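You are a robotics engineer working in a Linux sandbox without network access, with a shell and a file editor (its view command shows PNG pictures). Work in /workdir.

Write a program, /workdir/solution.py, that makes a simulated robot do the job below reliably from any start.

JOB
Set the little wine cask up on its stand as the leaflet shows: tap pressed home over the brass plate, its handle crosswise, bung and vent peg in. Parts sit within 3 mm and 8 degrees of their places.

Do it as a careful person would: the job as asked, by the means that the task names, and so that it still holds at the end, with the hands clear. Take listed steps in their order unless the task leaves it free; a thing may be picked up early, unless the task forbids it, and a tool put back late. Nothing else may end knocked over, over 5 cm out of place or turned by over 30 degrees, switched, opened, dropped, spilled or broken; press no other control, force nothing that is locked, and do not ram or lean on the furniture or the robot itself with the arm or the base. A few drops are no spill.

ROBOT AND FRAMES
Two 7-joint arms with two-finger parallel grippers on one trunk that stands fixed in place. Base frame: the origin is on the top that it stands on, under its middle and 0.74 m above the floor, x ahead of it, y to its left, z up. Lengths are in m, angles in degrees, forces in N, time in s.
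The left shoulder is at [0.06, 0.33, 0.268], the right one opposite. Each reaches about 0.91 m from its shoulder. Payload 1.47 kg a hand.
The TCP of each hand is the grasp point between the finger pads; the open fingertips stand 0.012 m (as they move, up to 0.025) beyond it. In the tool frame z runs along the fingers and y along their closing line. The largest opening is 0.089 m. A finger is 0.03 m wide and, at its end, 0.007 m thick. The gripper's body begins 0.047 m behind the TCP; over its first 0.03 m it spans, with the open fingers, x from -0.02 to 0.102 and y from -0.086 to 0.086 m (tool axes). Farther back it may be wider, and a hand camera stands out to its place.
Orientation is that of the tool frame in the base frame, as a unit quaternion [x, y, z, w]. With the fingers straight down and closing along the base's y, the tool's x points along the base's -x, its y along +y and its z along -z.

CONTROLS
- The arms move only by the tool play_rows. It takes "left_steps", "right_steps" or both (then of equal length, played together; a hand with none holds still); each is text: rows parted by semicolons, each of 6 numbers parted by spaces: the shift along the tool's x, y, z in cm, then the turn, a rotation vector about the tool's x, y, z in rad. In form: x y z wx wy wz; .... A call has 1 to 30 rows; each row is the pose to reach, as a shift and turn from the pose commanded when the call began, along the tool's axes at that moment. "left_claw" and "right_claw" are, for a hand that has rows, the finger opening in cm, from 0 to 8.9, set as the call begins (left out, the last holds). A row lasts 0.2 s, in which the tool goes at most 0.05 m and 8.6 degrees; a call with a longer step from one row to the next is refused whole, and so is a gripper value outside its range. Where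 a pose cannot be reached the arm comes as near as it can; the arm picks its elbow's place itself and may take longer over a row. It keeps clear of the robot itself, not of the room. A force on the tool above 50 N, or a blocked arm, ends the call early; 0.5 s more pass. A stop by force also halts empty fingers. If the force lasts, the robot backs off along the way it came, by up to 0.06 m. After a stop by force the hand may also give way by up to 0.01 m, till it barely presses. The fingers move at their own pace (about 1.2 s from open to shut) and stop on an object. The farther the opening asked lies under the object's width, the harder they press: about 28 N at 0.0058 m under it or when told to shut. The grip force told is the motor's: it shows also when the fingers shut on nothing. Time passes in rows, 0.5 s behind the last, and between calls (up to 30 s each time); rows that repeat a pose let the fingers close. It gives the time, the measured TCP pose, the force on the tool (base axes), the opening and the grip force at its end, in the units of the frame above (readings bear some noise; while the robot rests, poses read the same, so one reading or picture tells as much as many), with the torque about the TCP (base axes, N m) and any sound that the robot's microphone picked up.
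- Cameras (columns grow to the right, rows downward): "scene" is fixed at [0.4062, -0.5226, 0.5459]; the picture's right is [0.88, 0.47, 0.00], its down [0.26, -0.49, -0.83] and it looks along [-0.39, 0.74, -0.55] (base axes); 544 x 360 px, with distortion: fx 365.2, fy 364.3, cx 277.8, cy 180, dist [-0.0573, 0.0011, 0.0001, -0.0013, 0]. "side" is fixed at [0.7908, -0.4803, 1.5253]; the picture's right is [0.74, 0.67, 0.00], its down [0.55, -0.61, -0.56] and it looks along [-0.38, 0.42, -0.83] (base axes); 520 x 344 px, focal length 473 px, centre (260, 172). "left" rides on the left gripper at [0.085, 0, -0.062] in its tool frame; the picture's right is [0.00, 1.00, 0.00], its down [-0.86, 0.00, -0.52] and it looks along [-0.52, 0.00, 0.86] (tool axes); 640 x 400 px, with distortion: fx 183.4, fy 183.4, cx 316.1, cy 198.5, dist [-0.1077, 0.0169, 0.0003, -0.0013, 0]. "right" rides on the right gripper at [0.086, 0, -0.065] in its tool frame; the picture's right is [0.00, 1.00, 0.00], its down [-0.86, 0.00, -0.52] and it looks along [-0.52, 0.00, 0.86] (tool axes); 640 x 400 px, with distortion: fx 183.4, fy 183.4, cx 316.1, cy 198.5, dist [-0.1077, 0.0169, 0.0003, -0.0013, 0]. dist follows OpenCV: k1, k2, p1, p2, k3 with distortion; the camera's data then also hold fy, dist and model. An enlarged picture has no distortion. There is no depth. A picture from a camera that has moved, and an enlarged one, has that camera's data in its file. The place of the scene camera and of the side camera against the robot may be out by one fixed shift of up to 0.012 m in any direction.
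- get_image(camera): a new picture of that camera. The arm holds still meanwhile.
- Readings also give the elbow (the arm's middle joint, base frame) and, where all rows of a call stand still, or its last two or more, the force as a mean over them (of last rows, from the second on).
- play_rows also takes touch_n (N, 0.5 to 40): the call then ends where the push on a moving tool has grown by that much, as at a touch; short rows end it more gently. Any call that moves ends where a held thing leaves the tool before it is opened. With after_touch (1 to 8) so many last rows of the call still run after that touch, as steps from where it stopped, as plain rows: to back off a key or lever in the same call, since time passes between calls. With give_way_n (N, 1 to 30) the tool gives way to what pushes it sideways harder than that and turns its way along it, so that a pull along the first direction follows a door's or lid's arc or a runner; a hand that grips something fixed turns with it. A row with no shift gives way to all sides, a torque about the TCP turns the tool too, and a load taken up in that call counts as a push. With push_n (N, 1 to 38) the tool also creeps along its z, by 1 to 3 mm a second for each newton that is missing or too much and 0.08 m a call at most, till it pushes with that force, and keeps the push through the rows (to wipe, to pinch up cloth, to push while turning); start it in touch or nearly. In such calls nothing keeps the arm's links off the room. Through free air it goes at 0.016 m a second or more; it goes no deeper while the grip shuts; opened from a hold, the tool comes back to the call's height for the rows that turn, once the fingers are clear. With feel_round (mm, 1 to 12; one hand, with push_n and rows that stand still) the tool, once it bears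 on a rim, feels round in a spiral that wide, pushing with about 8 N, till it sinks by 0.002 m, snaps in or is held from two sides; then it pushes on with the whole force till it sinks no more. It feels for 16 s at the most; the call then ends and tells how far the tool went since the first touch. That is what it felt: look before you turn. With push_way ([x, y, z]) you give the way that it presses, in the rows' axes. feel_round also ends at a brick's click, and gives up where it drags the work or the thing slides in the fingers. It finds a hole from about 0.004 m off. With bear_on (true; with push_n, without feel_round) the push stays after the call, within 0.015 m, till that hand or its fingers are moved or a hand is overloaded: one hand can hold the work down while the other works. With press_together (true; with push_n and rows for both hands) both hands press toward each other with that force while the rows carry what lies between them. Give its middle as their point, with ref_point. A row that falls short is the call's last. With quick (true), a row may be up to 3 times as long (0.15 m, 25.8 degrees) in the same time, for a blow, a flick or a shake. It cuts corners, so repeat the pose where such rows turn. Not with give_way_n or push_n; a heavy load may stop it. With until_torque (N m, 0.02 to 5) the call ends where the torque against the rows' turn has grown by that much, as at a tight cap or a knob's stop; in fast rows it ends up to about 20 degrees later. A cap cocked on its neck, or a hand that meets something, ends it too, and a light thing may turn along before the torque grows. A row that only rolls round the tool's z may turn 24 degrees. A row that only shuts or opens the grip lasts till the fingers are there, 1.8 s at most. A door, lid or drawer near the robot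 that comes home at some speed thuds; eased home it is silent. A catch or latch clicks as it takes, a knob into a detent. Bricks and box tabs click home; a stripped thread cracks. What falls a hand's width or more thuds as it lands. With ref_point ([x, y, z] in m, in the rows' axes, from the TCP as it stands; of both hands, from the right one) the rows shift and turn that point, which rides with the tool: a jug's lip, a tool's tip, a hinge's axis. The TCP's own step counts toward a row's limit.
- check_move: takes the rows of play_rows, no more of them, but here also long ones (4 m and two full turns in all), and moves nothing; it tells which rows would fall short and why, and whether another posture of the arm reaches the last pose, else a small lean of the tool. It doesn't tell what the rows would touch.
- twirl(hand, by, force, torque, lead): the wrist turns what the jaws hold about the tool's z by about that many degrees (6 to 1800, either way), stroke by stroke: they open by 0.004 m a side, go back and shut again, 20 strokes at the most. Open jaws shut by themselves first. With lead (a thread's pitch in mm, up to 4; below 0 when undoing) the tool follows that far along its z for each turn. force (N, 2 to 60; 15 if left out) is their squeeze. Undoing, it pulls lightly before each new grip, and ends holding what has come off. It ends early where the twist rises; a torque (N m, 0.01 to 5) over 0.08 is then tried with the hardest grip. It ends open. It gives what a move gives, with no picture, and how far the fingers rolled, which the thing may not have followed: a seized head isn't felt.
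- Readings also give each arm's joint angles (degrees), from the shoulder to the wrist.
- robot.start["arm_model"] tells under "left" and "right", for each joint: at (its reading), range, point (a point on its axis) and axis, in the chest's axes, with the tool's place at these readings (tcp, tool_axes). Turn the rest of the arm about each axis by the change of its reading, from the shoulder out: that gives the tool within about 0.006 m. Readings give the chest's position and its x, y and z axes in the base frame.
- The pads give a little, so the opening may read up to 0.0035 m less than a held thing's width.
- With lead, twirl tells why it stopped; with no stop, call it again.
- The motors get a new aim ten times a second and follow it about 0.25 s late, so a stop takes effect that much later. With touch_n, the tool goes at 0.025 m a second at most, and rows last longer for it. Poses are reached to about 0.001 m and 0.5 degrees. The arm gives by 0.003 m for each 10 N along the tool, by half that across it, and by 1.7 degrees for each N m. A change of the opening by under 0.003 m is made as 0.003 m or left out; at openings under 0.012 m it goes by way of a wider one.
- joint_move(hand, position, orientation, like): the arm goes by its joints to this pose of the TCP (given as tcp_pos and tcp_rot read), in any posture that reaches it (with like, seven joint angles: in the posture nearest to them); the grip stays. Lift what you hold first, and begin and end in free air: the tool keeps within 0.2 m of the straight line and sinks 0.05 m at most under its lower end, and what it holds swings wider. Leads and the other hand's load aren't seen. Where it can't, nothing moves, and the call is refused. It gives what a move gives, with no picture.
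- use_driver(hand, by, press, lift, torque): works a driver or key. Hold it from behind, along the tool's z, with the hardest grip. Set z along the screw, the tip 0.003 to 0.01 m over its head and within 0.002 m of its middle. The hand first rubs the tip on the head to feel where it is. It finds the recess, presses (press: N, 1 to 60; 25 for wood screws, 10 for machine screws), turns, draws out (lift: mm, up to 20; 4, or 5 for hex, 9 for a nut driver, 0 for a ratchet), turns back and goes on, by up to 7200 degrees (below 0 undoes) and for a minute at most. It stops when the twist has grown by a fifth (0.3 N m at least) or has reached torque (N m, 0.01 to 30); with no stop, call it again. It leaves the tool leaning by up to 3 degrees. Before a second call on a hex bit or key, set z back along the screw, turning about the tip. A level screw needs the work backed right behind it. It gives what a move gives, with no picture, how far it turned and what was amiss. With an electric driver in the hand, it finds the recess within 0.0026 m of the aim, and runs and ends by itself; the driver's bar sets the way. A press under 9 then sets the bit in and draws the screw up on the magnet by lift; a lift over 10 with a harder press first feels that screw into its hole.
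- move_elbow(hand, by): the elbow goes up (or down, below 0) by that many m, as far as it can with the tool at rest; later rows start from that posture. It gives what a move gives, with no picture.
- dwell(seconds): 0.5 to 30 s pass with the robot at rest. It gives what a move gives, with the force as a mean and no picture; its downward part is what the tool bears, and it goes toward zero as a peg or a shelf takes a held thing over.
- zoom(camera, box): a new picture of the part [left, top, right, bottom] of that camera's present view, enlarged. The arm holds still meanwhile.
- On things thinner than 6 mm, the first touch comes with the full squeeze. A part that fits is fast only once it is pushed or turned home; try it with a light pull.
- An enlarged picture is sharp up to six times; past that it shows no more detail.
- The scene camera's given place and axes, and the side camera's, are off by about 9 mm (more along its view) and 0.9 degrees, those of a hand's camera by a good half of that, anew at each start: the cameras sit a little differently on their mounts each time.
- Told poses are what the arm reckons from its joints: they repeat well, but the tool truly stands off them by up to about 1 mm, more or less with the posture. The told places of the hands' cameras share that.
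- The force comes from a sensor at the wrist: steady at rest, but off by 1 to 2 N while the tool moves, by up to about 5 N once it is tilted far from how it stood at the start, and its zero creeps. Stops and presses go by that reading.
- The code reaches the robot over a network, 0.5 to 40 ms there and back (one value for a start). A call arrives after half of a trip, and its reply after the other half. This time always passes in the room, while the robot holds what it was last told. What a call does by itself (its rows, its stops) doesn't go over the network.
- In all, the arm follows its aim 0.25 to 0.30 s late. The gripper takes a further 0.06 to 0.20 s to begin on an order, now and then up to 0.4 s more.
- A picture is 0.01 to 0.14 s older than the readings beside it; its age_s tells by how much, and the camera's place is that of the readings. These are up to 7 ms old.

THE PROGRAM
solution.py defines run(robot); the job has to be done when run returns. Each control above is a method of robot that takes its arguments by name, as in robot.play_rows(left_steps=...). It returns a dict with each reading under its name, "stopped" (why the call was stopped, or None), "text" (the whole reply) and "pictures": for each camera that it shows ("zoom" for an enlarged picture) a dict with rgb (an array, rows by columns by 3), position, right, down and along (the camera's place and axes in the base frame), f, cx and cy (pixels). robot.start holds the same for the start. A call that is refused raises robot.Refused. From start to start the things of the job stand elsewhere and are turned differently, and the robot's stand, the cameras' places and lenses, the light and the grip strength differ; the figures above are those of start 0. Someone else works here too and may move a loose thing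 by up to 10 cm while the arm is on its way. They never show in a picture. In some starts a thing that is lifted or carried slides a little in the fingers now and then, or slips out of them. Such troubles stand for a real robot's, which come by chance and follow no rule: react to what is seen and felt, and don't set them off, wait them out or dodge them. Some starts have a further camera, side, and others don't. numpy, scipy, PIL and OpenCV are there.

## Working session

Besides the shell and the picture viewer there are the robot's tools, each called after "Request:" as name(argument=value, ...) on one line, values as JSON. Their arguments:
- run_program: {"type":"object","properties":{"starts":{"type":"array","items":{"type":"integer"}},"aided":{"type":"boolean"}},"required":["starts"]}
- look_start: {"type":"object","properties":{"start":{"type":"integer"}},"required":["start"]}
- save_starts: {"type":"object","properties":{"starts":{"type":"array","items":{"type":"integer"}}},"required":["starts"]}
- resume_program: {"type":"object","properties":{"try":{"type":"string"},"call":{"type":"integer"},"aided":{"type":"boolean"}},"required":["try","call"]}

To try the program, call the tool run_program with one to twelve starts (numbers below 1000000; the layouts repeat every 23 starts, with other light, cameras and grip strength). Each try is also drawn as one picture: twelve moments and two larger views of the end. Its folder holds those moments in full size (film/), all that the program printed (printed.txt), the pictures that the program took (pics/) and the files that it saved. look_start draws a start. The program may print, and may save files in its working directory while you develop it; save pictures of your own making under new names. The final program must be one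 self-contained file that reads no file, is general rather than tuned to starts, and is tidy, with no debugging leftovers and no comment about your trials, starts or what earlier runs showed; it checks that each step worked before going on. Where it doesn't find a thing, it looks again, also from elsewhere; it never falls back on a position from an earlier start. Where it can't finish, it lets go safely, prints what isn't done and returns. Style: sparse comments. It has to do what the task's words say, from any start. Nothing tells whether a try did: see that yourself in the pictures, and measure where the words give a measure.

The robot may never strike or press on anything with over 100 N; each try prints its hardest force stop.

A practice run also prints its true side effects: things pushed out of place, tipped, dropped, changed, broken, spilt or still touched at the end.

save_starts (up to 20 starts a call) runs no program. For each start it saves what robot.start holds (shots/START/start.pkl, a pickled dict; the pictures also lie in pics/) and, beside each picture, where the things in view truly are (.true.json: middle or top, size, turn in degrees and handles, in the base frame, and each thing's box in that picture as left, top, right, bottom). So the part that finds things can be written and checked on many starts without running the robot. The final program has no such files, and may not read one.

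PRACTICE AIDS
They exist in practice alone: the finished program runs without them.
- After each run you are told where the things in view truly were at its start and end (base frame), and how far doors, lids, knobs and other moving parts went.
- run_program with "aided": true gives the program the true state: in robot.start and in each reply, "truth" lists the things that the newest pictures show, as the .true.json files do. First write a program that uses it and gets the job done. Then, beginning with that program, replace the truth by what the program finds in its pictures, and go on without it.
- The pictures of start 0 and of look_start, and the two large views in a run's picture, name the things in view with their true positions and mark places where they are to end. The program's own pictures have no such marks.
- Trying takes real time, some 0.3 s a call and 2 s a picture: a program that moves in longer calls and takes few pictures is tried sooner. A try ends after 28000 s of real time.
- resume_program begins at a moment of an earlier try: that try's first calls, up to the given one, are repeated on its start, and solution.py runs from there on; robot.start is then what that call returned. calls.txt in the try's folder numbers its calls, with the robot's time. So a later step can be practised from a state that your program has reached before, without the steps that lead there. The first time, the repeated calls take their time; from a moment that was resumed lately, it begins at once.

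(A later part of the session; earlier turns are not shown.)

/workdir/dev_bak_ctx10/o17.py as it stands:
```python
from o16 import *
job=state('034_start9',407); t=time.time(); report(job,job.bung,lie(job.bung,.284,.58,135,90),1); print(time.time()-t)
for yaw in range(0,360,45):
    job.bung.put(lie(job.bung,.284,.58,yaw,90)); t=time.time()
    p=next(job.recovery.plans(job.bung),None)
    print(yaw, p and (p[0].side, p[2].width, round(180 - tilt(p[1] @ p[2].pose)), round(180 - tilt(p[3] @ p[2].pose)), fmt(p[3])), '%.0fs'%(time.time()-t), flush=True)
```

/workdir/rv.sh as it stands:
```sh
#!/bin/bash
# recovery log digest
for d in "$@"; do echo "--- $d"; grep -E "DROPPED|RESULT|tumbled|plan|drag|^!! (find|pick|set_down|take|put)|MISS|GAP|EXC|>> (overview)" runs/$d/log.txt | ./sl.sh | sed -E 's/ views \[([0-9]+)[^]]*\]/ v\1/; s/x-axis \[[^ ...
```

```bash
cd /workdir; wc -l dev/p*.py; cat dev/p6_recovery.py
```

```text
  292 dev/p1_geo.py
  203 dev/p2_shapes.py
  302 dev/p3_vision.py
  190 dev/p4_arm.py
  265 dev/p5_bench.py
  294 dev/p6_recovery.py
  370 dev/p7_job.py
   26 dev/plan0.py
 1942 total


LOOKOUTS = (("right", (0.17, -0.12)), ("right", (0.19, 0.14)), ("left", (0.17, 0.52)))
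YAWS = [turn(Z, yaw) for yaw in sorted(range(-165, 181, 15), key=abs)]
WAYS_TO_LIE = {SADDLE: (0, 90), RAIL: (90, 0), TAP: (0, 180), HANDLE: (0, 90), BUNG: (90,), PEG: (90,)}


class Recovery:
    """Finds a part that has fallen, and turns it over by as many grips as it takes till its usual grip fits again."""

    def __init__(self, bench):
        self.bench, self.before, self.random = bench, [], np.random.default_rng(0)

    def overview(self):
        bench, views = self.bench, []
        for side, spot in LOOKOUTS:
            arm = getattr(bench, side)
            bench.make_way(arm)
            arm.grip(0)
            bench.go(arm, hanging((*spot, 0.28), 0))
            views.append(arm.look())
        return views

    def arms(self, part):
        return sorted((self.bench.left, self.bench.right), key=lambda arm: arm is not part.arm)

    def in_hole(self, part, station):
        return part in self.bench.holes and tilt(station) < 10

    @property
    def reach_ahead(self):
        """How far ahead things may be set down, well short of the bench's edge."""
        return self.bench.rack.pose[0, 3] + 0.15

    def obstacles(self, part):
        return self.bench.others(part) + self.bench.fixtures + [(TRUNK, np.eye(4))]

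    def reaches(self, arm, part, T):
        return arm.reaches(T, self.bench.others(part) + self.bench.fixtures)

    def ground(self, part, T):
        """Height of whatever is straight under a part at T."""
        middle = apply(T, part.shape.middle)
        plumb = middle - np.arange(0, middle[2], MM)[:, None] * Z
        return plumb[clearance(plumb, self.bench.others(part)) < 0, 2].max(initial=0)

    def spots(self, part, radius):
        """Where to look: straight under where the part last was, then wherever the bench has changed."""
        last, others = apply(part.pose, part.shape.middle), self.bench.others(part)
        yield np.r_[last[:2], self.ground(part, part.pose)]
        found = [c for pair in zip(self.before, self.overview()) for c in changes(*pair, part.shape.size, others)]
        tried = []
        for _, spot in sorted(found, key=lambda c: -c[0] * np.exp(-norm((c[1] - last)[:2]) / 0.2)):
            if all(norm(spot - other) > radius for other in tried):
                tried.append(spot)
                yield spot

    def close_ups(self, part, spot, radius):
        """Pictures of a spot from nearly above, each from another side."""
        bench, size = self.bench, part.shape.size
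        arm = bench.left if spot[1] > 0.3 else bench.right
        bench.make_way(arm)
        arm.grip(0.06)
        box = spot + np.array(list(product((-1, 1), (-1, 1), (0, 0.5)))) * (radius + size / 2)
        obstacles, eyes = self.obstacles(part), []
        for back, rise, yaw in product((0.03, -0.02, -0.07, -0.12), (0, 0.08), (0, 90, -90, 45, -45, 135, -135, 180)):
            T = hanging(spot + Z * (0.11 + 0.7 * size + rise), yaw) @ shift(-back, 0, 0)
            eye = (T @ arm.rig)[:3, 3]
            if (all(norm((eye - other)[:2]) > 0.07 for other in eyes) and gap(make_hand(0.06), T, obstacles) > 0.005
                    and clearance(np.linspace(spot + Z * 0.025, eye, 40), bench.others(part)).min() > 0
                    and self.reaches(arm, part, T) and attempt(bench.go, arm, T)):
                eyes.append(eye)
                yield arm.close_up(box, 0)

    def find(self, part):
        bench, shape = self.bench, part.shape
        others, wide = bench.others(part), 0.025 + 0.35 * shape.size
        for spot in islice(self.spots(part, wide), 8):
            guesses = [T for T in (part.pose, part.taken_from, bench.place(part))
                       if T is not None and norm(apply(T, shape.middle)[:2] - spot[:2]) < wide]
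            for radius, enough in ((wide, FAIR_MATCH), (0.015 + 0.1 * shape.size, GOOD_MATCH)):
                views = list(islice(self.close_ups(part, spot, radius), 3))
                T, quality = tumbled(views, shape, part.period, spot, radius, others, guesses) if views else (None, 0)
                if quality < enough or bench.clashes(part, T):
                    break
                spot, guesses = np.r_[apply(T, shape.middle)[:2], apply(T, shape.corners)[:, 2].min()], [T]
            else:
                # The ends of the cask look alike from above; it is taken to have turned the shorter way.
                return part.put(facing(T, bearing(part.pose), 180) if part is bench.cask else T)
        raise Lost(f"the {shape.name} has fallen and was not found")

    def twins(self, part, T):
        """Poses that put a part into the same space as T."""
        if part.period == 1:
            T = T @ turn(Z, np.degrees(np.arctan2(T[2, 1], T[2, 0])))
        return [T @ turn(Z, yaw) for yaw in range(0, 360, 360 if part is self.bench.cask else max(part.period, 30))]

    def has_room(self, arm, part, tool, opening):
        """Whether the hand can come straight down to a pose beside a part."""
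        obstacles = self.obstacles(part)
        return (all(gap(make_hand(opening), raised(tool, height), obstacles) > 0.5 * MM for height in (0, 0.015, 0.05))
                and self.reaches(arm, part, tool))

    def ready(self, part, T):
        """Whether a part at T can be taken by its usual grip."""
        if part.taken_from is not None and np.less(apart(T, part.taken_from), (0.004, 10)).all():
            return True
        return tilt(T) < 45 and self.has_room(part.arm, part, raised(T @ part.grip.pose, 0.002), part.grip.opening)

    def free_spots(self, part):
        grid = np.array(list(product(self.reach_ahead - np.arange(0, 0.13, 0.02),
                                     np.arange(-0.24, 0.6, 0.02), [0])))
        grid = grid[clearance(grid + Z * 0.005, self.obstacles(part)) > part.shape.size / 2 + 0.02]
        spots = []
        for spot in sorted(grid, key=lambda p: norm(p - part.pose[:3, 3])):
            if all(norm(spot - other) > 0.06 for other in spots):
                spots.append(spot)
        return [shift(*spot) for spot in spots[:6]]

    def stations(self, part):
        """Groups of poses to set a part down in, those with less left to do first."""
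        bench, shape = self.bench, part.shape
        if part is bench.cask:
            yield from ([bench.place(part) @ turn(X, roll)] for roll in (0, 35, -35, 70, -70))
            return
        spots, halfway_in = self.free_spots(part), shift(0, 0, -0.5 * shape.corners[:, 2].min())
        if part in (bench.handle, bench.peg):
            yield [halfway_in @ bench.place(part) @ yaw for yaw in YAWS]
        if part in bench.holes:
            hole = halfway_in @ bench.tray.pose @ shift(bench.holes[part][0] * MM)
            upright = [hole @ yaw @ part.rest for yaw in YAWS]
        else:
            upright = [spot @ yaw for spot in spots for yaw in YAWS[::2]]
        yield [T for T in upright if any(self.ready(part, twin) for twin in self.twins(part, T))]
        if part is bench.tap and tilt(part.pose) > 45:
            yield upright
        for height, way in product((0, 0.008), WAYS_TO_LIE[shape]):
            lying = raised(resting(shape, turn(Z, 90) @ turn(X, 90) @ turn(Z, way)), height)
            yield [spot @ yaw @ lying for yaw in YAWS[::2] for spot in spots]

    def grips(self, part, station):
        """Poses of the part, each with a grip that stays above the ground there and at station; the surest first."""
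        found = []
        for T, faces in product(self.twins(part, part.pose), PINCHES[part.shape]):
            tip = fingertip(faces.width)
            hand = make_hand(faces.opening).corners + Z * (tip - fingertip(faces.opening))
            floors = [(P, np.where(hand[:, 2] > tip - MM, self.ground(part, P), 0) + 1.2 * MM) for P in (T, station)]
            reach = abs(apply(inv(faces.pose), part.shape.skin)[:, 1])
            proud = part.shape.skin[(reach > faces.width / 2 + 0.5 * MM) & (reach < faces.opening / 2 + 2 * MM)]
            lever = norm(apply(inv(faces.pose), part.shape.middle)[::2])
            for angle, side in product(range(0, 360, 5), (0, 180)):
                G = faces.pose @ turn(Y, angle) @ turn(Z, side)
                leans = 180 - tilt(T @ G), 180 - tilt(station @ G)
                for aside in range(-12, 13, 3) if max(leans) < 100 else ():
                    for depth in 14, 9, 6, 4.5, 3:
                        pose = G @ shift(aside * MM, 0, depth * MM - tip)
                        x, _, z = apply(inv(pose), proud).T
                        if (all(all(apply(P @ pose, hand)[:, 2] > floor) for P, floor in floors)
                                and not any((abs(x) < 0.0165) & (z < tip + MM))):
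                            cost = (0.08 * leans[0] + 0.03 * leans[1] + 30 * abs((T @ G)[2, 1]) + 60 * lever
                                    - min(15 - abs(aside), depth) + self.random.normal(0, 0.3))
                            found.append((cost, T, faces._replace(pose=pose)))
                            break
        return [f[1:] for f in sorted(found, key=lambda f: f[0])]

    def passes(self, part, T, grip):
        """Whether the open hand can come straight down round the part at T."""
        T = raised(T, 1)
        return all(gap(make_hand(grip.opening), raised(T @ grip.pose, height), [(part.shape, T)]) > 0.5 * MM
                   for height in (0, 0.01, 0.03))

    def plans(self, part):
        """Arm, pose of the part, grip and station for each way to bring a part nearer to its usual grip."""
        for stations in filter(None, self.stations(part)):
            grips = [(T, grip) for T, grip in self.grips(part, stations[0])[:300]
                     if self.passes(part, T, grip) and self.passes(part, stations[0], grip)]
            for arm in self.arms(part):
                untried, attitudes = list(stations), set()
                for T, grip in grips:
                    attitude = tuple(grip.pose[:3, :3].round(2).flat)
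                    if attitude not in attitudes and self.has_room(arm, part, T @ grip.pose, grip.opening):
                        attitudes.add(attitude)
                        for k, station in enumerate(untried):
                            if self.has_room(arm, part, station @ grip.pose, grip.opening):
                                yield arm, T, grip, untried.pop(k)
                                break

    def arrive(self, arm, T):
        return attempt(self.bench.go, arm, T) and apart(arm.pose, T)[0] < 0.003

    def rehearse(self, arm, part, grip, station):
        """Tries the way to a station with the empty hand; tells the station as measured from there."""
        bench = self.bench
        if not self.arrive(arm, raised(station @ grip.pose, part.corners[:, 2].max() + 0.015)):
            return None
        if not self.in_hole(part, station):
            return station
        if apart(station, bench.place(part))[0] < 0.02:
            holder, sigma, shape = bench.host(part), spread(1, 1, 0.5, 0.3, 0.3, 0.3), None
        else:
            holder, sigma, shape = bench.tray, spread(1, 1), make_hole(*bench.holes[part])
        local = inv(holder.pose) @ station
        bench.measure(arm, holder, sigma, shape)
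        return holder.pose @ local

    def pick_up(self, part):
        """Grips and lifts a part by the first plan that the robot goes along with; tells the arm and the station."""
        bench = self.bench
        for arm, T, grip, station in islice(self.plans(part), 12):
            bench.make_way(arm)
            arm.grip(grip.opening)
            over = raised(T @ grip.pose, 0.04)
            station = self.rehearse(arm, part, grip, station) if self.arrive(arm, over) else None
            if station is not None and self.arrive(arm, over):
                part.put(T)
                if not bench.measure(arm, part, SEATED * 0.6, enough=FAIR_MATCH):
                    raise Trouble(f"the {part.shape.name} is no longer where it was")
                bench.seize(arm, part, grip)
                bench.lift(arm)
                return arm, station
        return None

    def drag(self, part):
        """Draws a part that no grip fits into the open, under the shut fingertips."""
        bench, obstacles = self.bench, self.obstacles(part)
        points = apply(part.pose, part.shape.skin)
        spare = max(self.reach_ahead + 0.02 - points[:, 0].max(), -0.03)
        ways = [0.045 * turn(Z, yaw)[:3, 0] for yaw in range(0, 360, 30)]
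        by = max((way for way in ways if way[0] < spare),
                 key=lambda way: sum(clearance(points + k * way, obstacles).min() for k in (0.2, 0.5, 1)))
        top = points[np.argmax(points[:, 2] + 2 * points @ by)]
        for lean, arm, yaw in product((-3, 3, -25, -45, -60), self.arms(part), range(0, 360, 30)):
            T = hanging(top, yaw, lean) @ shift(-0.011 * np.sign(lean), 0, -fingertip(0))
            if all(self.has_room(arm, part, shift(*k * by) @ T, 0) for k in (0, 1)):
                bench.make_way(arm)
                arm.grip(0)
                if self.arrive(arm, raised(T, 0.015)):
                    arm.move(raised(T, -0.003), 0.001, touch_n=2)
                    arm.play([shift(*k * by) @ arm.aim for k in np.linspace(0, 1, 15)], push_n=3,
                             push_way=(inv(arm.aim)[:3, :3] @ -Z).tolist())
                    return arm.rise(0.03)
        raise Lost(f"the {part.shape.name} lies out of reach")

    def refit(self, arm, swings=(0,)):
        """Measures the held part, which may have swung about the pinch."""
        part, pivot = arm.load, arm.pose @ shift(0, 0, fingertip(arm.opening) - 0.006)
        closing = abs(part.local[1, :3]) > 0.7
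        guesses = [pivot @ turn(Y, swing) @ inv(pivot) @ part.pose for swing in swings]
        sigma = spread(*np.where(closing, 0.8, 1.5), *np.where(closing, 3, 1))
        self.bench.measure(arm, part, sigma, guesses=guesses, enough=FAIR_MATCH)

    def set_down(self, arm, station):
        bench, part = self.bench, arm.load
        bench.go(arm, arm.carrying(raised(station, 0.03)))
        self.refit(arm, range(-30, 31, 10))
        arm.move(arm.carrying(raised(station, 0.016)), 0.005, touch_n=4)
        self.refit(arm)
        if self.in_hole(part, station):
            heights = np.linspace(-0.5 * part.shape.corners[:, 2].min() + MM, 0, 7)
            for miss in ((0, 0), (1, 0), (-1, 0), (0, 1), (0, -1), (0, 0)):
                if bench.ease_down(arm, shift(*np.array(miss) * MM) @ station, heights, 1.2):
                    break
                arm.rise(0.005)
                self.refit(arm)
        else:
            bench.ease_down(arm, station, np.arange(0.006, -0.002, -0.0015), 1.2)
        arm.release()
        arm.rise(0.05, 0.008)

    def set_up(self, part):
        bench = self.bench
        for _ in range(6):
            if part in bench.holes:
                bench.centre_cask()
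            self.find(part)
            started = part in (bench.tap, bench.bung, bench.peg) and apart(part.pose, bench.place(part))[0] < 0.008
            if started or bench.at_place(part):
                part.put(facing(part.pose, bearing(bench.place(part)), part.period), bench.host(part))
                break
            usable = [T for T in self.twins(part, part.pose) if self.ready(part, T)]
            if usable:
                part.put(min(usable, key=lambda T: abs(wrap(bearing(T) - part.yaw))))
                bench.make_way(part.arm)
                if self.arrive(part.arm, part.pose @ part.viewpoint):
                    break
            held = self.pick_up(part)
            if held:
                self.set_down(*held)
            else:
                self.drag(part)
        else:
            raise Lost(f"the {part.shape.name} could not be stood up")
        bench.make_way(part.arm)
        part.lost = False
```

```bash
cd /workdir; cat dev/p7_job.py; cat dev/o17.py
```

```text
class Job(Bench):
    """The leaflet's steps; each can be begun again from wherever an earlier go at it stopped."""

    def __init__(self, robot):
        super().__init__(robot)
        self.recovery, self.tap_home = Recovery(self), False
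        self.lookouts = cycle(hanging((0.16 + 0.03 * k, 0.02 * k, 0.22), 25 * k) for k in range(4))

    def calibrate(self, arm, yaws):
        """Finds how the hand camera really sits, from views of the base all round."""
        base, sightings = self.base, []
        for yaw, z in zip(yaws, (0.12, 0.19, 0.12, 0.16)):
            self.go(arm, hanging((*base.pose[:2, 3], z), yaw) @ shift(-0.055, 0, 0))
            view = arm.close_up(apply(base.pose, BASE.points), 0.015)
            T, quality = fit([view], BASE, base.pose, spread(8, 8, 8, 0.5, 0.5, 1))
            if quality >= GOOD_MATCH:
                sightings.append((view, T))
        if len(sightings) >= 3:
            mount, T, misfit = camera_mount(sightings, BASE)
            if misfit < 0.7 * MM:
                arm.mount[:], arm.calibrated = mount, True
                return base.put(T)
        base.local = None
        raise Trouble(f"the {arm.side} camera's views of the base disagree")

    def survey(self):
        self.left.travel(PARK["left"])
        for arm, yaws in ((self.right, (-60, 20, 100, 180)), (self.left, (150, 90, 20, -45))):
            if self.base.local is None:
                self.go(self.right, next(self.lookouts))
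                found = self.spot(self.right.look(), self.base, (0.2, 0.08), 0.25, spread(3, 3, 8, 0.5, 0.5, 2))
                if not found:
                    raise Trouble("the base was not found")
                self.base.put(found[0])
            if not arm.calibrated:
                self.make_way(arm)
                self.calibrate(arm, yaws)
        self.locate(self.tray, hanging((0, -0.02, 0.16), -30))
        for part, (x, _) in self.holes.items():
            part.put(self.tray.pose @ shift(x * MM, 0, 0) @ part.rest)
        self.park(self.left)
        for saddle, side in zip(self.saddles, (1, -1)):
            saddle.carrier, saddle.local = self.rack, shift(0, side * 0.035, 0)
        self.locate(self.rack, hanging((0, 0, 0.18), 90))
        for saddle in self.saddles:
            saddle.put(saddle.pose)
        for part in self.rail, self.cask:
            self.locate(part, part.viewpoint)
        self.fixtures.append((CHOCK, self.cask.pose @ inv(self.cask.rest)))

    def note_bench(self):
        """Keeps pictures of the whole bench, against which a fallen part will show."""
        self.recovery.before = self.recovery.overview()
        self.park(self.left)

    def fetch(self, part, above):
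        """Brings a part to a spot near its place, given in the place's axes."""
        arm = part.arm
        if arm.load is not part:
            self.take(part)
            self.lift(arm)
        self.go(arm, arm.carrying(self.place(part) @ shift(*above)))
        self.check_hold(arm, (0, 0.005, 0.01, 0.015))

    def let_go(self, arm, rise):
        arm.release(self.host(arm.load))
        arm.rise(rise)

    def lower(self, arm, part, depth):
        """Sets the held part down into its place, which it enters at depth above it."""
        def goal(height):
            return arm.carrying(raised(self.place(part), height))
        arm.move(goal(depth + 0.003), 0.005, touch_n=5)
        arm.tare()
        for force in (3, 5, 5):
            if self.offset(part)[2] > 0.002:
                arm.move(goal(-0.003), 0.0015, touch_n=force)
        self.check_hold(arm)
        for _ in range(2):
            if self.offset(part)[2] > 0.004:
                down = (inv(arm.aim)[:3, :3] @ -Z).tolist()
                arm.play([arm.aim] * 5, push_n=10, feel_round=2, push_way=down)
                self.check_hold(arm)
        if self.offset(part)[2] > 0.004:
            arm.move(goal(depth + 0.02), 0.005)
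            raise Trouble(f"the {part.shape.name} did not go in")
        self.press(arm, goal(0)[2, 3], 7, 12)

    def press(self, arm, level, light, firm):
        """Pushes down till the tool is at that level under the light force, or bears the firm one; then eases off."""
        anchor = arm.pose
        for _ in range(40):
            force, left = arm.force[2], arm.pose[2, 3] - level
            if force >= firm or (force >= light and left < 0.7 * MM) or left < -0.004:
                break
            arm.lean(np.clip((firm - force) / 3, 1, 2) * MM, anchor)
        for _ in range(6):
            if arm.force[2] > 3:
                arm.lean(-min(3, (arm.force[2] - 2) / 3) * MM, anchor)

    def set_on_base(self, part):
        """Fits a saddle, the rail or the cask."""
        arm = self.right
        depth = {SADDLE: 0.015, RAIL: 0.03, CASK: 0.004}[part.shape]
        self.fetch(part, (0, 0, depth + 0.035))
        if not self.see_base(arm, part):
            self.find_base()
            raise Trouble("the base was not where it had been")
        self.lower(arm, part, depth)
        self.let_go(arm, part.hover)
        if not (self.see_base(arm, part) and self.measure(arm, part, SEATED) and self.fitted(part)):
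            raise Trouble(f"the {part.shape.name} does not sit right")

    def make_room(self):
        """Eases the stand aside by its rail where the left hand could not work between the tap and its own column."""
        def room(T):
            tcp = apply(T, (0.11, 0, 0))[:2]
            camera = tcp + 0.11 * (T @ turn(Z, -10))[:2, 0]
            return min(norm(tcp - self.left.column) - 0.131, norm(camera - self.left.column) - 0.08)
        arm, base = self.right, self.base
        if room(base.pose) > 0.008:
            return
        self.take(self.rail)
        goals = [shift(0.044 * share) @ base.pose @ turn(Z, -18 * share) for share in np.linspace(0.2, 1, 17)]
        goal = next((T for T in goals if room(T) > 0.018), goals[-1])
        arm.move(goal @ inv(base.pose) @ arm.aim, 0.003, touch_n=15)
        base.put(levelled(self.rail.pose @ inv(self.places[self.rail][1])))
        self.see_base(arm, self.rail)
        arm.move(arm.carrying(self.place(self.rail)), 0.002)
        self.let_go(arm, self.rail.hover)
        if not (self.see_base(arm, self.rail) and room(base.pose) > 0.008):
            raise Trouble("the stand did not slide far enough")
        for part in *self.saddles, self.rail:
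            self.measure(arm, part, SEATED)

    def see_cask(self):
        """Measures the cask and the base under it with the right hand's camera; lays it anew if it is far off."""
        arm, cask = self.right, self.cask
        if norm(self.left.pose[:2, 3] - cask.pose[:2, 3]) < 0.25:
            self.park(self.left)
        self.locate(cask, cask.viewpoint)
        self.see_base(arm, cask)
        if norm(self.offset(cask)) > 0.008 or cask.carrier is not self.base:
            self.set_on_base(cask)

    def brace(self):
        """Sets the right fingers against the cask's rear rim."""
        arm, cask = self.right, self.cask
        self.see_cask()
        seat = cask.pose @ shift(np.clip(-self.offset(cask)[0], -MM, MM))
        brace = seat @ hanging((-0.0698, 0, -0.02), 180, 10) @ shift(0.015, 0, -fingertip(0.065))
        back = shift(*-0.02 * cask.pose[:3, 0]) @ brace
        arm.grip(0.065)
        self.go(arm, raised(back, 0.1))
        arm.move(back, 0.01, touch_n=5)
        arm.move(brace, 0.005)

    def unbrace(self):
        arm = self.right
        arm.move(shift(*-0.012 * self.cask.pose[:3, 0]) @ arm.aim, 0.004)
        arm.rise(0.1)

    def squeeze(self, step, anchor):
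        """Moves the hands toward each other along the cask, keeping the right one at anchor; tells the force."""
        left, right, axis = self.left, self.right, self.cask.pose[:3, 0]
        drift = np.clip((right.pose - anchor)[:3, 3] @ axis, -MM, MM)
        goals = shift(*-(step + drift) * axis) @ left.aim, shift(*(step - drift) * axis) @ right.aim
        stopped = left.call("play_rows", **left.rows([goals[0]] * 2), **right.rows([goals[1]] * 2))["stopped"]
        left.aim, right.aim = (left.pose, right.pose) if stopped else goals
        return max(left.force @ axis, -right.force @ axis)

    def see_head(self):
        arm, cask = self.left, self.cask
        self.go(arm, cask.pose @ hanging((0.125, 0, 0.05), -10, 10))
        if not self.measure(arm, cask, spread(1.5, 1.5, 1, 1, 0.2, 0.2), HEAD):
            raise Trouble("the tap hole was not seen")

    def insert_tap(self):
        arm, tap = self.left, self.tap

        def goal(out, dy=0, dz=0):
            return arm.carrying(self.place(tap) @ shift(out, dy * MM, dz * MM))
        if arm.load is not tap:
            arm.grip(tap.grip.opening)
            self.see_head()
        self.fetch(tap, (0.028, 0, 0.001))
        for miss in ((0, 0), (0, 0), (0, 1.3), (0, -1.3), (1.3, 0), (-1.3, 0)):
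            arm.move(goal(0.016, *miss), 0.005)
            arm.move(goal(-0.002, *miss), 0.001, touch_n=4)
            if self.offset(tap)[0] < 0.006:
                arm.unload(self.cask)
                return arm.grip(0.026)
            arm.move(goal(0.028), 0.003)
            self.check_hold(arm)
        raise Trouble("the tap did not enter its hole")

    def drive_tap(self):
        """Presses the tap home with the edge of the shut left fingers, against the right hand."""
        arm, tap, axis = self.left, self.tap, self.cask.pose[:3, 0]
        push = tap.pose @ hanging((0.009, 0, -0.002), -10, 10) @ shift(0.015, 0, -fingertip(0))
        if apart(arm.pose, push)[0] > 0.04:
            self.go(arm, shift(*0.015 * axis) @ push)
        arm.move(shift(*0.005 * axis) @ push, 0.005)
        arm.grip(0)
        arm.tare()
        arm.move(shift(*-0.005 * axis) @ push, 0.001, touch_n=3)
        anchor, force, arm.heard = self.right.pose, 0, ""
        for _ in range(24):
            self.tap_home = "snap" in arm.heard or force > 45
            if self.tap_home or (arm.pose - push)[:3, 3] @ axis < -0.012:
                break
            force = self.squeeze(min(1.5, max(0.7, (46 - force) / 5)) * MM, anchor)
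        for _ in range(10):
            if force < 3:
                break
            force = self.squeeze(-min(4, max(1, force / 2.5)) * MM, anchor)
        arm.move(shift(*0.005 * axis) @ arm.aim, 0.004)
        arm.rise(0.05)

    def set_tap(self):
        arm, tap = self.left, self.tap
        if not (self.tap_home and tap.carrier is self.cask):
            self.brace()
            try:
                if tap.carrier is not self.cask:
                    self.insert_tap()
                self.drive_tap()
            finally:
                self.unbrace()
        arm.grip(0.03)
        self.measure(arm, self.cask, spread(1.5, 1.5, 1, 0.2, 0.2, 0.2), HEAD)
        self.check_fitted(tap, hanging((0.033, -0.004, 0.069), -10, 10), spread(1, 0.4, 0.4, 2, 1, 1))
        if not self.tap_home:
            raise Trouble("the tap did not snap home")

    def centre_cask(self):
        """Eases the cask back by its lugs if it has shifted on its saddles."""
        arm, cask = self.right, self.cask
        self.see_cask()
        for limit in (1.4, 1.8, 2.2):
            if abs(self.offset(cask)[0]) < limit * MM and self.fitted(cask):
                return self.park(arm)
            self.take(cask)
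            goal = arm.carrying(self.place(cask))
            arm.play([raised(goal, height * MM) for height in (0, 1, 2, 3, 3, 3, 3, 2, 1, 0, 0)])
            self.let_go(arm, cask.hover)
            self.see_cask()
        raise Trouble("the cask does not sit right")

    def see_host(self, part):
        """Measures the part that is to take this one, with the left hand's camera."""
        arm, host = self.left, self.host(part)
        T = self.place(part)
        self.go(arm, flat(*T[:3, 3], bearing(self.cask.pose)) @ hanging((-0.01, 0, 0.08), 0))
        if host is not self.cask:
            self.measure(arm, self.cask, SEATED * 0.7, HEAD if host is self.tap else CASK)
        if not self.measure(arm, host, SEATED if host is self.cask else spread(0.7, 0.7, 0.3, 1, 0.5, 0.5)):
            self.centre_cask()
            raise Trouble(f"the {host.shape.name} was not where it had been")

    def feed(self, part, depth, stop, limit, entered):
        """Lowers a small part into its hole, till it is stop above its place or, below entered, meets that force."""
        arm = self.left
        for k in range(4):
            if arm.load is not part or k == 2:
                self.see_host(part)
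            self.fetch(part, (0, 0, depth + 0.02))
            arm.move(arm.carrying(raised(self.place(part), depth + 0.004)), 0.005)
            self.check_hold(arm)
            self.ease_down(arm, self.place(part), np.r_[np.arange(depth, stop + MM, -0.002), stop], limit)
            self.check_hold(arm)
            if self.offset(part)[2] < entered:
                return
            arm.move(arm.carrying(raised(self.place(part), depth + 0.006)), 0.003)
        raise Trouble(f"the {part.shape.name} did not enter its hole")

    def check_fitted(self, part, viewpoint, sigma):
        """Looks at a fitting in its place, from another side if need be."""
        arm, host = self.left, self.host(part)
        for yaw in (0, -25, -50):
            part.put(self.place(part), host)
            self.go(arm, flat(*part.pose[:3, 3], bearing(self.cask.pose) + yaw) @ viewpoint)
            seen = self.measure(arm, part, sigma)
            if seen and self.fitted(part):
                return
        if not seen:
            part.put(part.pose)
            part.lost = True
        raise Trouble(f"the {part.shape.name} does not sit right")

    def set_handle(self):
        """The handle sits loosely, and a push on the tap would tip the cask: it is let go just above its seat."""
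        arm, handle = self.left, self.handle
        if not self.fitted(handle):
            self.feed(handle, 0.016, 0.001, 1.2, 0.005)
            self.let_go(arm, 0.05)
        self.check_fitted(handle, hanging((0.01, 0, 0.08), 0), spread(0.5, 0.5, 2, 0.5, 0.5, 6))

    def set_plug(self, part):
        """Starts the bung or the vent peg in its hole and presses it down with the shut fingers."""
        arm, host = self.left, self.host(part)
        depth, top = -part.shape.corners[:, 2].min(), part.shape.corners[:, 2].max()
        above = hanging((0, 0, top + fingertip(0)), 0)
        if part.carrier is not host:
            self.feed(part, depth, 0.002, 8 if part is self.bung else 4, depth - 0.002)
            arm.unload(host)
            arm.grip(part.grip.width + 0.008)
            arm.move(raised(part.pose @ above, 0.005))
        else:
            self.go(arm, raised(part.pose @ above, 0.005))
        arm.grip(0)
        arm.tare()
        arm.move(raised(self.place(part) @ above, -0.002), 0.0015, touch_n=3)
        self.press(arm, (self.place(part) @ above)[2, 3], 25 if part is self.bung else 12, 44)
        arm.rise(0.034, 0.008)
        arm.grip(0.03)
        self.check_fitted(part, hanging((0.01, 0, 0.08), 0), spread(0.5, 0.5, 2, 0.5, 0.5, 0))

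    def recover(self, failures):
        """Sets fallen parts up again; a part that keeps failing is put down, to be gripped afresh."""
        for arm in self.left, self.right:
            if arm.load and (arm.load.lost or failures in (2, 5)):
                self.put_back(arm)
        for part in self.parts:
            if part.lost:
                self.recovery.set_up(part)

    def persist(self, name, step):
        """Begins a step again after each trouble; tells whether it got done."""
        troubles = []
        while len(troubles) < 7 and sum(isinstance(t, Lost) for t in troubles) < 2:
            try:
                self.recover(len(troubles))
                step()
                return True
            except Trouble as trouble:
                print(f"{name}: {trouble}")
                troubles.append(trouble)
        return False

    def steps(self):
        return [("looking round", self.survey),
                ("a look over the bench", self.note_bench),
                *((f"{which} saddle in its slot", partial(self.set_on_base, saddle))
                  for which, saddle in zip(("front", "rear"), self.saddles)),
                ("rail in the saddles", partial(self.set_on_base, self.rail)),
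                ("room at the tap's end", self.make_room),
                ("cask on the saddles", partial(self.set_on_base, self.cask)),
                ("a second look over the bench", self.note_bench),
                ("tap pressed home", self.set_tap),
                ("cask in the middle", self.centre_cask),
                ("handle in the tap", self.set_handle),
                ("bung in", partial(self.set_plug, self.bung)),
                ("vent peg in", partial(self.set_plug, self.peg)),
                ("last look at the handle", self.set_handle),
                ("last look at the cask", self.centre_cask)]


def run(robot):
    job = Job(robot)
    steps = job.steps()
    for k, (name, step) in enumerate(steps):
        if not job.persist(name, step):
            print("Not done:", "; ".join(name for name, _ in steps[k:]))
            break
    for arm in job.left, job.right:
        attempt(job.put_back, arm)
        attempt(job.park, arm)
from o16 import *
job=state('038_start162',70); R=job.recovery; part=job.saddles[0]
for yaw in (90,):
    T=flat(.241,.28,0,yaw)@shift(0,0,.006)@turn(X,90); part.put(T); part.lost=True; print(fmt(T), apply(T,SADDLE.middle), R.ground(part,T))
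    print([ (s[:2,3]*1000).round() for s in R.free_spots(part)])
    S=next(R.stations(part)); print(len(S), Counter((tuple((s[:2,3]*1000).round())) for s in S))
    G=R.grips(part,S[0]); ok=[(T,g) for T,g in G[:300] if R.passes(part,T,g) and R.passes(part,S[0],g)]
    print(len(G),len(ok))
    by={}
    for T,g in ok: by.setdefault((round(g.width*1000),round(180-tilt(T@g.pose)),round(180-tilt(S[0]@g.pose))),[]).append((T,g))
    for key in sorted(by):
      for arm in job.right,job.left:
        picks=[why(R,arm,part,T@g.pose,g.opening) for T,g in by[key][:4]]
        good=[g for (T,g),w in zip(by[key],picks) if w=='ok']
        print('   ',arm.side[0],key,dict(Counter(picks)),dict(Counter(why(R,arm,part,s@good[0].pose,good[0].opening) for s in S[::3])) if good else '')
```

```bash
cd /workdir; cat dev/p5_bench.py; cat dev/off.py dev/o16.py; ./rv.sh runs/038_start162 | head -80
```

```text
ON_BENCH = spread(2, 2, 0.4, 0.2, 0.2, 2)
SEATED = spread(1.5, 1.5, 1.5, 1.5, 1.5, 1.5)
PARK = {"left": hanging((0.3, 0.6, 0.25), 90), "right": hanging((0.33, -0.15, 0.25), 0)}
FAIR_MATCH, GOOD_MATCH, SURE_MATCH = 0.45, 0.6, 0.7


class Part:
    """A thing whose pose is kept relative to what carries it, and how it stands and is gripped before it is fitted."""

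    def __init__(self, shape, arm, period=180, rest=np.eye(4), grip=None, hover=0.07, yaw=90):
        self.shape, self.arm, self.period, self.rest, self.yaw = shape, arm, period, rest, yaw
        self.grip, self.hover = grip, hover
        self.carrier = self.local = self.taken_from = None
        self.lost = False

    @property
    def pose(self):
        return self.local if self.carrier is None else self.carrier.pose @ self.local

    @property
    def known(self):
        return self.local is not None and not self.lost and getattr(self.carrier, "known", True)

    def put(self, pose, carrier=None):
        self.carrier, self.local = carrier, pose if carrier is None else inv(carrier.pose) @ pose

    @property
    def corners(self):
        return apply(self.pose, self.shape.corners)

    @property
    def viewpoint(self):
        return raised(self.grip.pose, self.hover)


class Bench:
    """What stands where, and the looks, moves and grips that all steps use."""

    def __init__(self, robot):
        readings = dict(robot.start)
        left, right = self.left, self.right = Arm(robot, "left", readings), Arm(robot, "right", readings)
        self.base, self.rack, self.tray = Part(BASE, right, 360), Part(RACK, right, yaw=-90), Part(TRAY, left)
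        self.saddles = [Part(SADDLE, right, grip=Grip(hanging((0, 0, 0.044), 0, -12), 0.012, 0.032), yaw=-90)
                        for _ in SLOTS]
        self.rail = Part(RAIL, right, grip=Grip(hanging((0, 0, 0.029), 0, 8), 0.012, 0.026), hover=0.1)
        self.cask = Part(CASK, right, 180, shift(0, 0, 0.058), Grip(hanging((0, 0, 0.077), -90), 0.054, 0.078), 0.06)
        self.tap = Part(TAP, left, 360, shift(0, 0, 0.0305) @ turn(Y, 2),
                        Grip(hanging((0, 0, -0.006), -10, 14) @ shift(0.005, 0, -0.025), 0.018, 0.029), 0.05)
        self.handle, self.bung, self.peg = (
            Part(shape, left, period, shift(0, 0, 0.018),
                 Grip(hanging((0, 0, 0.0025 + fingertip(width)), 0), width, width + 0.012))
            for shape, period, width in ((HANDLE, 180, 0.03), (BUNG, 1, 0.026), (PEG, 1, 0.013)))
        self.holes = dict(zip((self.tap, self.handle, self.bung, self.peg), TRAY_HOLES))
        self.parts = [self.base, self.rack, self.tray, *self.saddles, self.rail, self.cask, *self.holes]
        self.fixtures = [(BACK, np.eye(4))]
        self.regions = {self.rack: (0.18, -0.1), self.rail: (0.25, -0.08), self.cask: (0.1, 0.13),
                        self.tray: (0.2, 0.45)}
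        front, rear = self.saddles
        self.places = {front: (self.base, flat(SLOTS[1] * MM, 0, 0.005, -90)),
                       rear: (self.base, flat(SLOTS[0] * MM, 0, 0.005, -90)),
                       self.rail: (self.base, shift(-0.025, 0, 0.027)),
                       self.cask: (self.base, shift(-0.025, 0, 0.104)),
                       self.tap: (self.cask, shift(0.096, 0, -0.02)),
                       self.handle: (self.tap, shift(0, 0, 0.012)),
                       self.bung: (self.cask, shift(0, 0, 0.052)),
                       self.peg: (self.bung, shift(0, 0, 0.012))}

    def host(self, part):
        return self.places[part][0]

    def place(self, part):
        return self.host(part).pose @ self.places[part][1]

    def offset(self, part):
        """How far a part is from its place, in the place's axes."""
        return (inv(self.place(part)) @ part.pose)[:3, 3]

    def at_place(self, part):
        distance, angle = apart(self.place(part), facing(part.pose, bearing(self.place(part)), part.period))
        return distance < 2.3 * MM and angle < 5

    def fitted(self, part):
        return part.carrier is self.host(part) and self.at_place(part)

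    def others(self, part):
        return [(p.shape, p.pose) for p in self.parts if p is not part and p.known]

    def clashes(self, part, T):
        """Whether a part at T would be inside something else."""
        return clearance(apply(T, part.shape.core), self.others(part)) < 2 * MM

    def measure(self, arm, part, sigma, shape=None, guesses=(), enough=GOOD_MATCH):
        """Refits a part in a close-up; the match, or 0 where it doesn't show as expected."""
        shape, others, found = shape or part.shape, self.others(part), []
        view = arm.close_up(apply(part.pose, shape.corners), 0.004 + 2 * max(sigma[:3]))
        for scale, handicap in ((1, 0), (2.5, 6)):
            for guess in guesses or [part.pose]:
                T, quality = fit([view], shape, guess, sigma * scale, others)
                found.append((support([view], shape, T, others) - handicap * (quality >= enough), T, quality))
            _, T, quality = max(found, key=lambda f: f[0])
            if quality >= 0.8:
                break
        if quality < enough:
            return 0
        part.put(T, part.carrier)
        return quality

    def see_base(self, arm, part):
        """Measures the base, flat on the bench, where it was or where a part that was just seen on it suggests."""
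        base, T = self.base, part.pose
        guesses = [levelled(G @ base.pose) for G in (np.eye(4), shift(*(T - self.place(part))[:3, 3]))]
        seen = self.measure(arm, base, ON_BENCH, guesses=guesses)
        base.put(levelled(base.pose))
        part.put(T, part.carrier)
        return seen

    def spot(self, view, part, centre, radius, sigma=ON_BENCH):
        """Poses at which a picture seems to show a part, the likeliest first."""
        others = self.others(part)
        found = [fit([view], part.shape, T, sigma, others)
                 for T in candidates([view], part.shape, [part.rest], centre, radius, max(part.period, 15), others, 4)]
        return [facing(T, part.yaw, part.period) for T, quality in found
                if quality > FAIR_MATCH and not self.clashes(part, T)]

    def go(self, arm, T):
        """Up, over the things in the way, and down to T."""
        distance, angle = apart(arm.aim, T)
        if distance < 0.012 and angle < 5:
            return arm.move(T, 0.006)
        if self.base.known and gap(make_hand(round(arm.opening, 3)), T, self.others(arm.load)) < -3 * MM:
            raise Blocked(f"something is in the {arm.side} hand's way")
        way = np.linspace([arm.pose[:2, 3], T[:2, 3]], arm.halfway(T)[:2], 15).reshape(-1, 2)
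        below = max(0.025, arm.pose[2, 3] - arm.load.corners[:, 2].min()) if arm.load else 0.025
        height = max(below + 0.03, 0.24 * any(part.lost for part in self.parts))
        for part in self.parts:
            if part.known and not any(p is arm.load for p in (part, part.carrier)):
                P = part.corners
                off = norm(P[:, None, :2] - way, axis=2).min(1)
                height = max(height, *(P[:, 2] + np.where(off < 0.1, below + 0.02, np.where(off < 0.15, -0.02, -1))))
        if arm.pose[2, 3] < height - 0.003:
            arm.rise(height - arm.pose[2, 3])
        above, aside = (raised(P, max(0, height - P[2, 3])) for P in (T, PARK[arm.side]))
        while tilt(above) < 160 and height > T[2, 3] and not arm.reaches(raised(above, 0.02), ()):
            above = straightened(above, 0.2)
        if not attempt(arm.travel, above, failure=Blocked):
            arm.travel(aside)
            arm.travel(above)
        if apart(above, T)[1] > 1:
            arm.move(raised(T, min(0.03, height - T[2, 3])))
        if height > T[2, 3]:
            arm.move(T)

    def park(self, arm):
        if apart(arm.pose, PARK[arm.side])[0] > 0.01:
            self.go(arm, PARK[arm.side])

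    def make_way(self, arm):
        self.park(self.left if arm is self.right else self.right)

    def sightings(self, part, centre, radius):
        """Likely poses of a part, from one viewpoint after another."""
        arm, side = part.arm, 1 if part.arm is self.left else -1
        for dx, dy, yaw in ((0, 0, 0), (0, 0.04, 60), (0.04, -0.05, -50), (0.03, 0.08, 10)):
            spot = np.clip(centre[0] + dx, 0.2 if centre[1] > 0.2 else 0.14, 0.33), centre[1] + side * dy, 0.23
            if attempt(self.go, arm, hanging(spot, yaw if arm is self.right else 60 + yaw / 2)):
                yield from self.spot(arm.look(), part, centre, radius)[:2]

    def inspect(self, part, viewpoint):
        """Measures a part from viewpoint, a pose in the part's frame."""
        sigma = ON_BENCH if part.carrier is None else SEATED
        return attempt(self.go, part.arm, part.pose @ viewpoint) and self.measure(part.arm, part, sigma)

    def search(self, part, viewpoint, centre, radius):
        """Looks round for a part that stands on the bench as it should."""
        last = part.carrier, part.local
        for guess in self.sightings(part, centre, radius):
            part.put(guess)
            if (self.inspect(part, viewpoint) and self.inspect(part, viewpoint) >= SURE_MATCH
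                    and not self.clashes(part, part.pose)):
                return
            part.carrier, part.local = last
        part.lost = part.known and part in self.places
        raise Trouble(f"the {part.shape.name} was not found")

    def find_base(self):
        self.locate(self.base, hanging((-0.025, 0, 0.26), -90))
        return True

    def locate(self, part, viewpoint):
        """Measures a part as last seen, else where its stand has gone, else wherever the pictures show it."""
        if part.local is None:
            self.search(part, viewpoint, self.regions[part], 0.2)
        elif not (self.inspect(part, viewpoint)
                  or (part.carrier is self.base and self.find_base() and self.inspect(part, viewpoint))):
            self.search(part, viewpoint, part.pose[:2, 3], 0.14)
        if apart(part.arm.pose, part.pose @ viewpoint)[0] > 0.008 and not self.inspect(part, viewpoint):
            raise Trouble(f"the {part.shape.name} is no longer where it was")

    def seize(self, arm, part, grip):
        """Goes on from a viewpoint close by and grips a part."""
        goal = part.pose @ grip.pose
        arm.move(shift(*(arm.aim - goal)[:3, 3] / 2) @ goal)
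        arm.move(goal, 0.005, touch_n=5)
        if apart(arm.pose, goal)[0] < 0.005:
            arm.grip(0)
        if not -0.004 < arm.opening - grip.width < 0.002:
            part.put(part.pose)
            part.lost = True
            arm.grip(grip.opening)
            raise Trouble(f"the fingers did not close square on the {part.shape.name}")
        slip = untwist(inv(goal) @ arm.pose) * (1, 0, 1, 0, 1, 0)
        arm.load, arm.hold, arm.source = part, grip, arm.pose
        part.put(arm.pose @ inv(grip.pose @ twist(slip)), arm)

    def take(self, part):
        part.arm.grip(part.grip.opening)
        self.locate(part, part.viewpoint)
        self.seize(part.arm, part, part.grip)
        part.taken_from = part.pose

    def lift(self, arm):
        """Lifts what has just been gripped, but leaves it if it holds fast."""
        part = arm.load
        if arm.move(raised(arm.aim, 0.025), 0.003, touch_n=15):
            arm.release()
            part.lost = True
            raise Trouble(f"the {part.shape.name} does not come free")

    def check_hold(self, arm, slides=(0,)):
        """Refits the held part, which can only slide and turn along the pads."""
        part, yaws = arm.load, [0]
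        closing = abs(part.local[1, :3]) > 0.7
        sigma = spread(*np.where(closing, 0.8, (1, 1, 2.2)), *np.where(closing, 2, 0.4))
        if part is self.tap:
            sigma[5], yaws = np.radians(2), range(-12, 13, 4)
        guesses = [raised(part.pose, -slide) @ turn(Z, yaw) for slide in slides for yaw in yaws]
        if not self.measure(arm, part, sigma, guesses=guesses, enough=FAIR_MATCH):
            raise Trouble(f"the {part.shape.name} has shifted in the fingers")

    def ease_down(self, arm, T, heights, limit):
        """Lowers the held part through these heights above T, yielding sideways; false once it bears over limit."""
        arm.play([arm.carrying(raised(T, heights[0] + 0.002))] * 3)
        arm.tare()
        for height in heights:
            for _ in range(3):
                arm.play([arm.carrying(raised(T, height))] * 3)
                if norm(arm.force[:2]) < 0.8 or arm.force[2] > 2 * limit:
                    break
                T = shift(*0.5 * MM * unit(arm.force[:2])) @ T
            if arm.force[2] > limit:
                arm.nudge(Z * (arm.force[2] / 3 + 0.5) * MM)
                return False
        return True

    def put_back(self, arm):
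        """Sets what the hand holds down where it came from."""
        part = arm.load
        if part:
            self.go(arm, raised(arm.source, 0.05))
            arm.move(arm.source, 0.003, touch_n=4)
            arm.release()
            part.lost = True
            arm.rise(0.05, 0.008)
"""offline harness: the job's state from a run, without a robot"""
import os, pickle, time, glob, sys
os.environ['OMP_NUM_THREADS'] = os.environ['OPENBLAS_NUM_THREADS'] = '1'
_src = ''.join(open(f).read() for f in sorted(glob.glob('/workdir/dev/p[1-9]_*.py')))
exec(compile(_src, 'sol', 'exec'))
_n = [0]
exec(open('/workdir/dev/res.py').read())
np.set_printoptions(precision=2, suppress=True, linewidth=200)
def fmt(T): return '(%.1f %.1f %.1f | yaw %.0f tilt %.0f)' % (*(T[:3, 3] * 1000), bearing(T), tilt(T))
class Fake: start = {}
def state(run, n):
    start = int(run.split('start')[1].split('_')[0])
    return resume(Fake, start % 23, '/workdir/runs/' + run, n)
from o4 import *
from collections import Counter
def why(R,arm,part,tool,opening):
    for s,P in R.obstacles(part):
        if min(gap(make_hand(opening),raised(tool,h),[(s,P)]) for h in (0,.015,.05))<=.5*MM: return 'hand:'+s.name
    q=arm.posture(tool); links=list(arm.chain(q)); (elbow,_),(wrist,along),_,(fl,_)=arm.joints[3:]
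    fa=apply(links[3],[wrist,wrist+(elbow-wrist)@along*along]); limb=np.linspace(fa[0],[fa[1],apply(links[6],fl)],8)
    d,a=apart(tool,arm.forward(q)); lim=min(np.minimum(q-arm.limits[0],arm.limits[1]-q))
    if d>MM or a>.3 or lim<3: return 'ik'
    if limb[...,2].min()<.07: return 'low'
    for s,P in R.bench.others(part)+R.bench.fixtures:
        if clearance(limb,[(s,P)]).min()<.085: return 'limb:'+s.name
    return 'ok'
def report(job,part,T,groups=3):
    R=job.recovery; part.put(T); part.lost=True; print(part.shape.name,fmt(T))
    for S in islice(filter(None,R.stations(part)),groups):
        G=R.grips(part,S[0]); ok=[(T,g) for T,g in G[:300] if R.passes(part,T,g) and R.passes(part,S[0],g)]
        print(' station',len(S),fmt(S[0]),len(G),len(ok))
        by={}
        for T,g in ok: by.setdefault((round(g.width*1000),round(180-tilt(T@g.pose)),round(180-tilt(S[0]@g.pose))),[]).append((T,g))
        for key in sorted(by)[::max(1,len(by)//9)]:
            picks=[why(R,job.left,part,T@g.pose,g.opening) for T,g in by[key]]
            good=[g for (T,g),w in zip(by[key],picks) if w=='ok']
            print('   ',key,dict(Counter(picks)),dict(Counter(why(R,job.left,part,s@good[0].pose,good[0].opening) for s in S[:24])) if good else '')
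if __name__=='__main__':
    job=state('034_start9',407); report(job,job.bung,lie(job.bung,.284,.58,135,90),1)
    job=state('034_start5',245); report(job,job.handle,lie(job.handle,.171,.297,126,103,90),3)
--- runs/038_start162grep: runs/runs/038_start162/log.txt: No such file or directory
```

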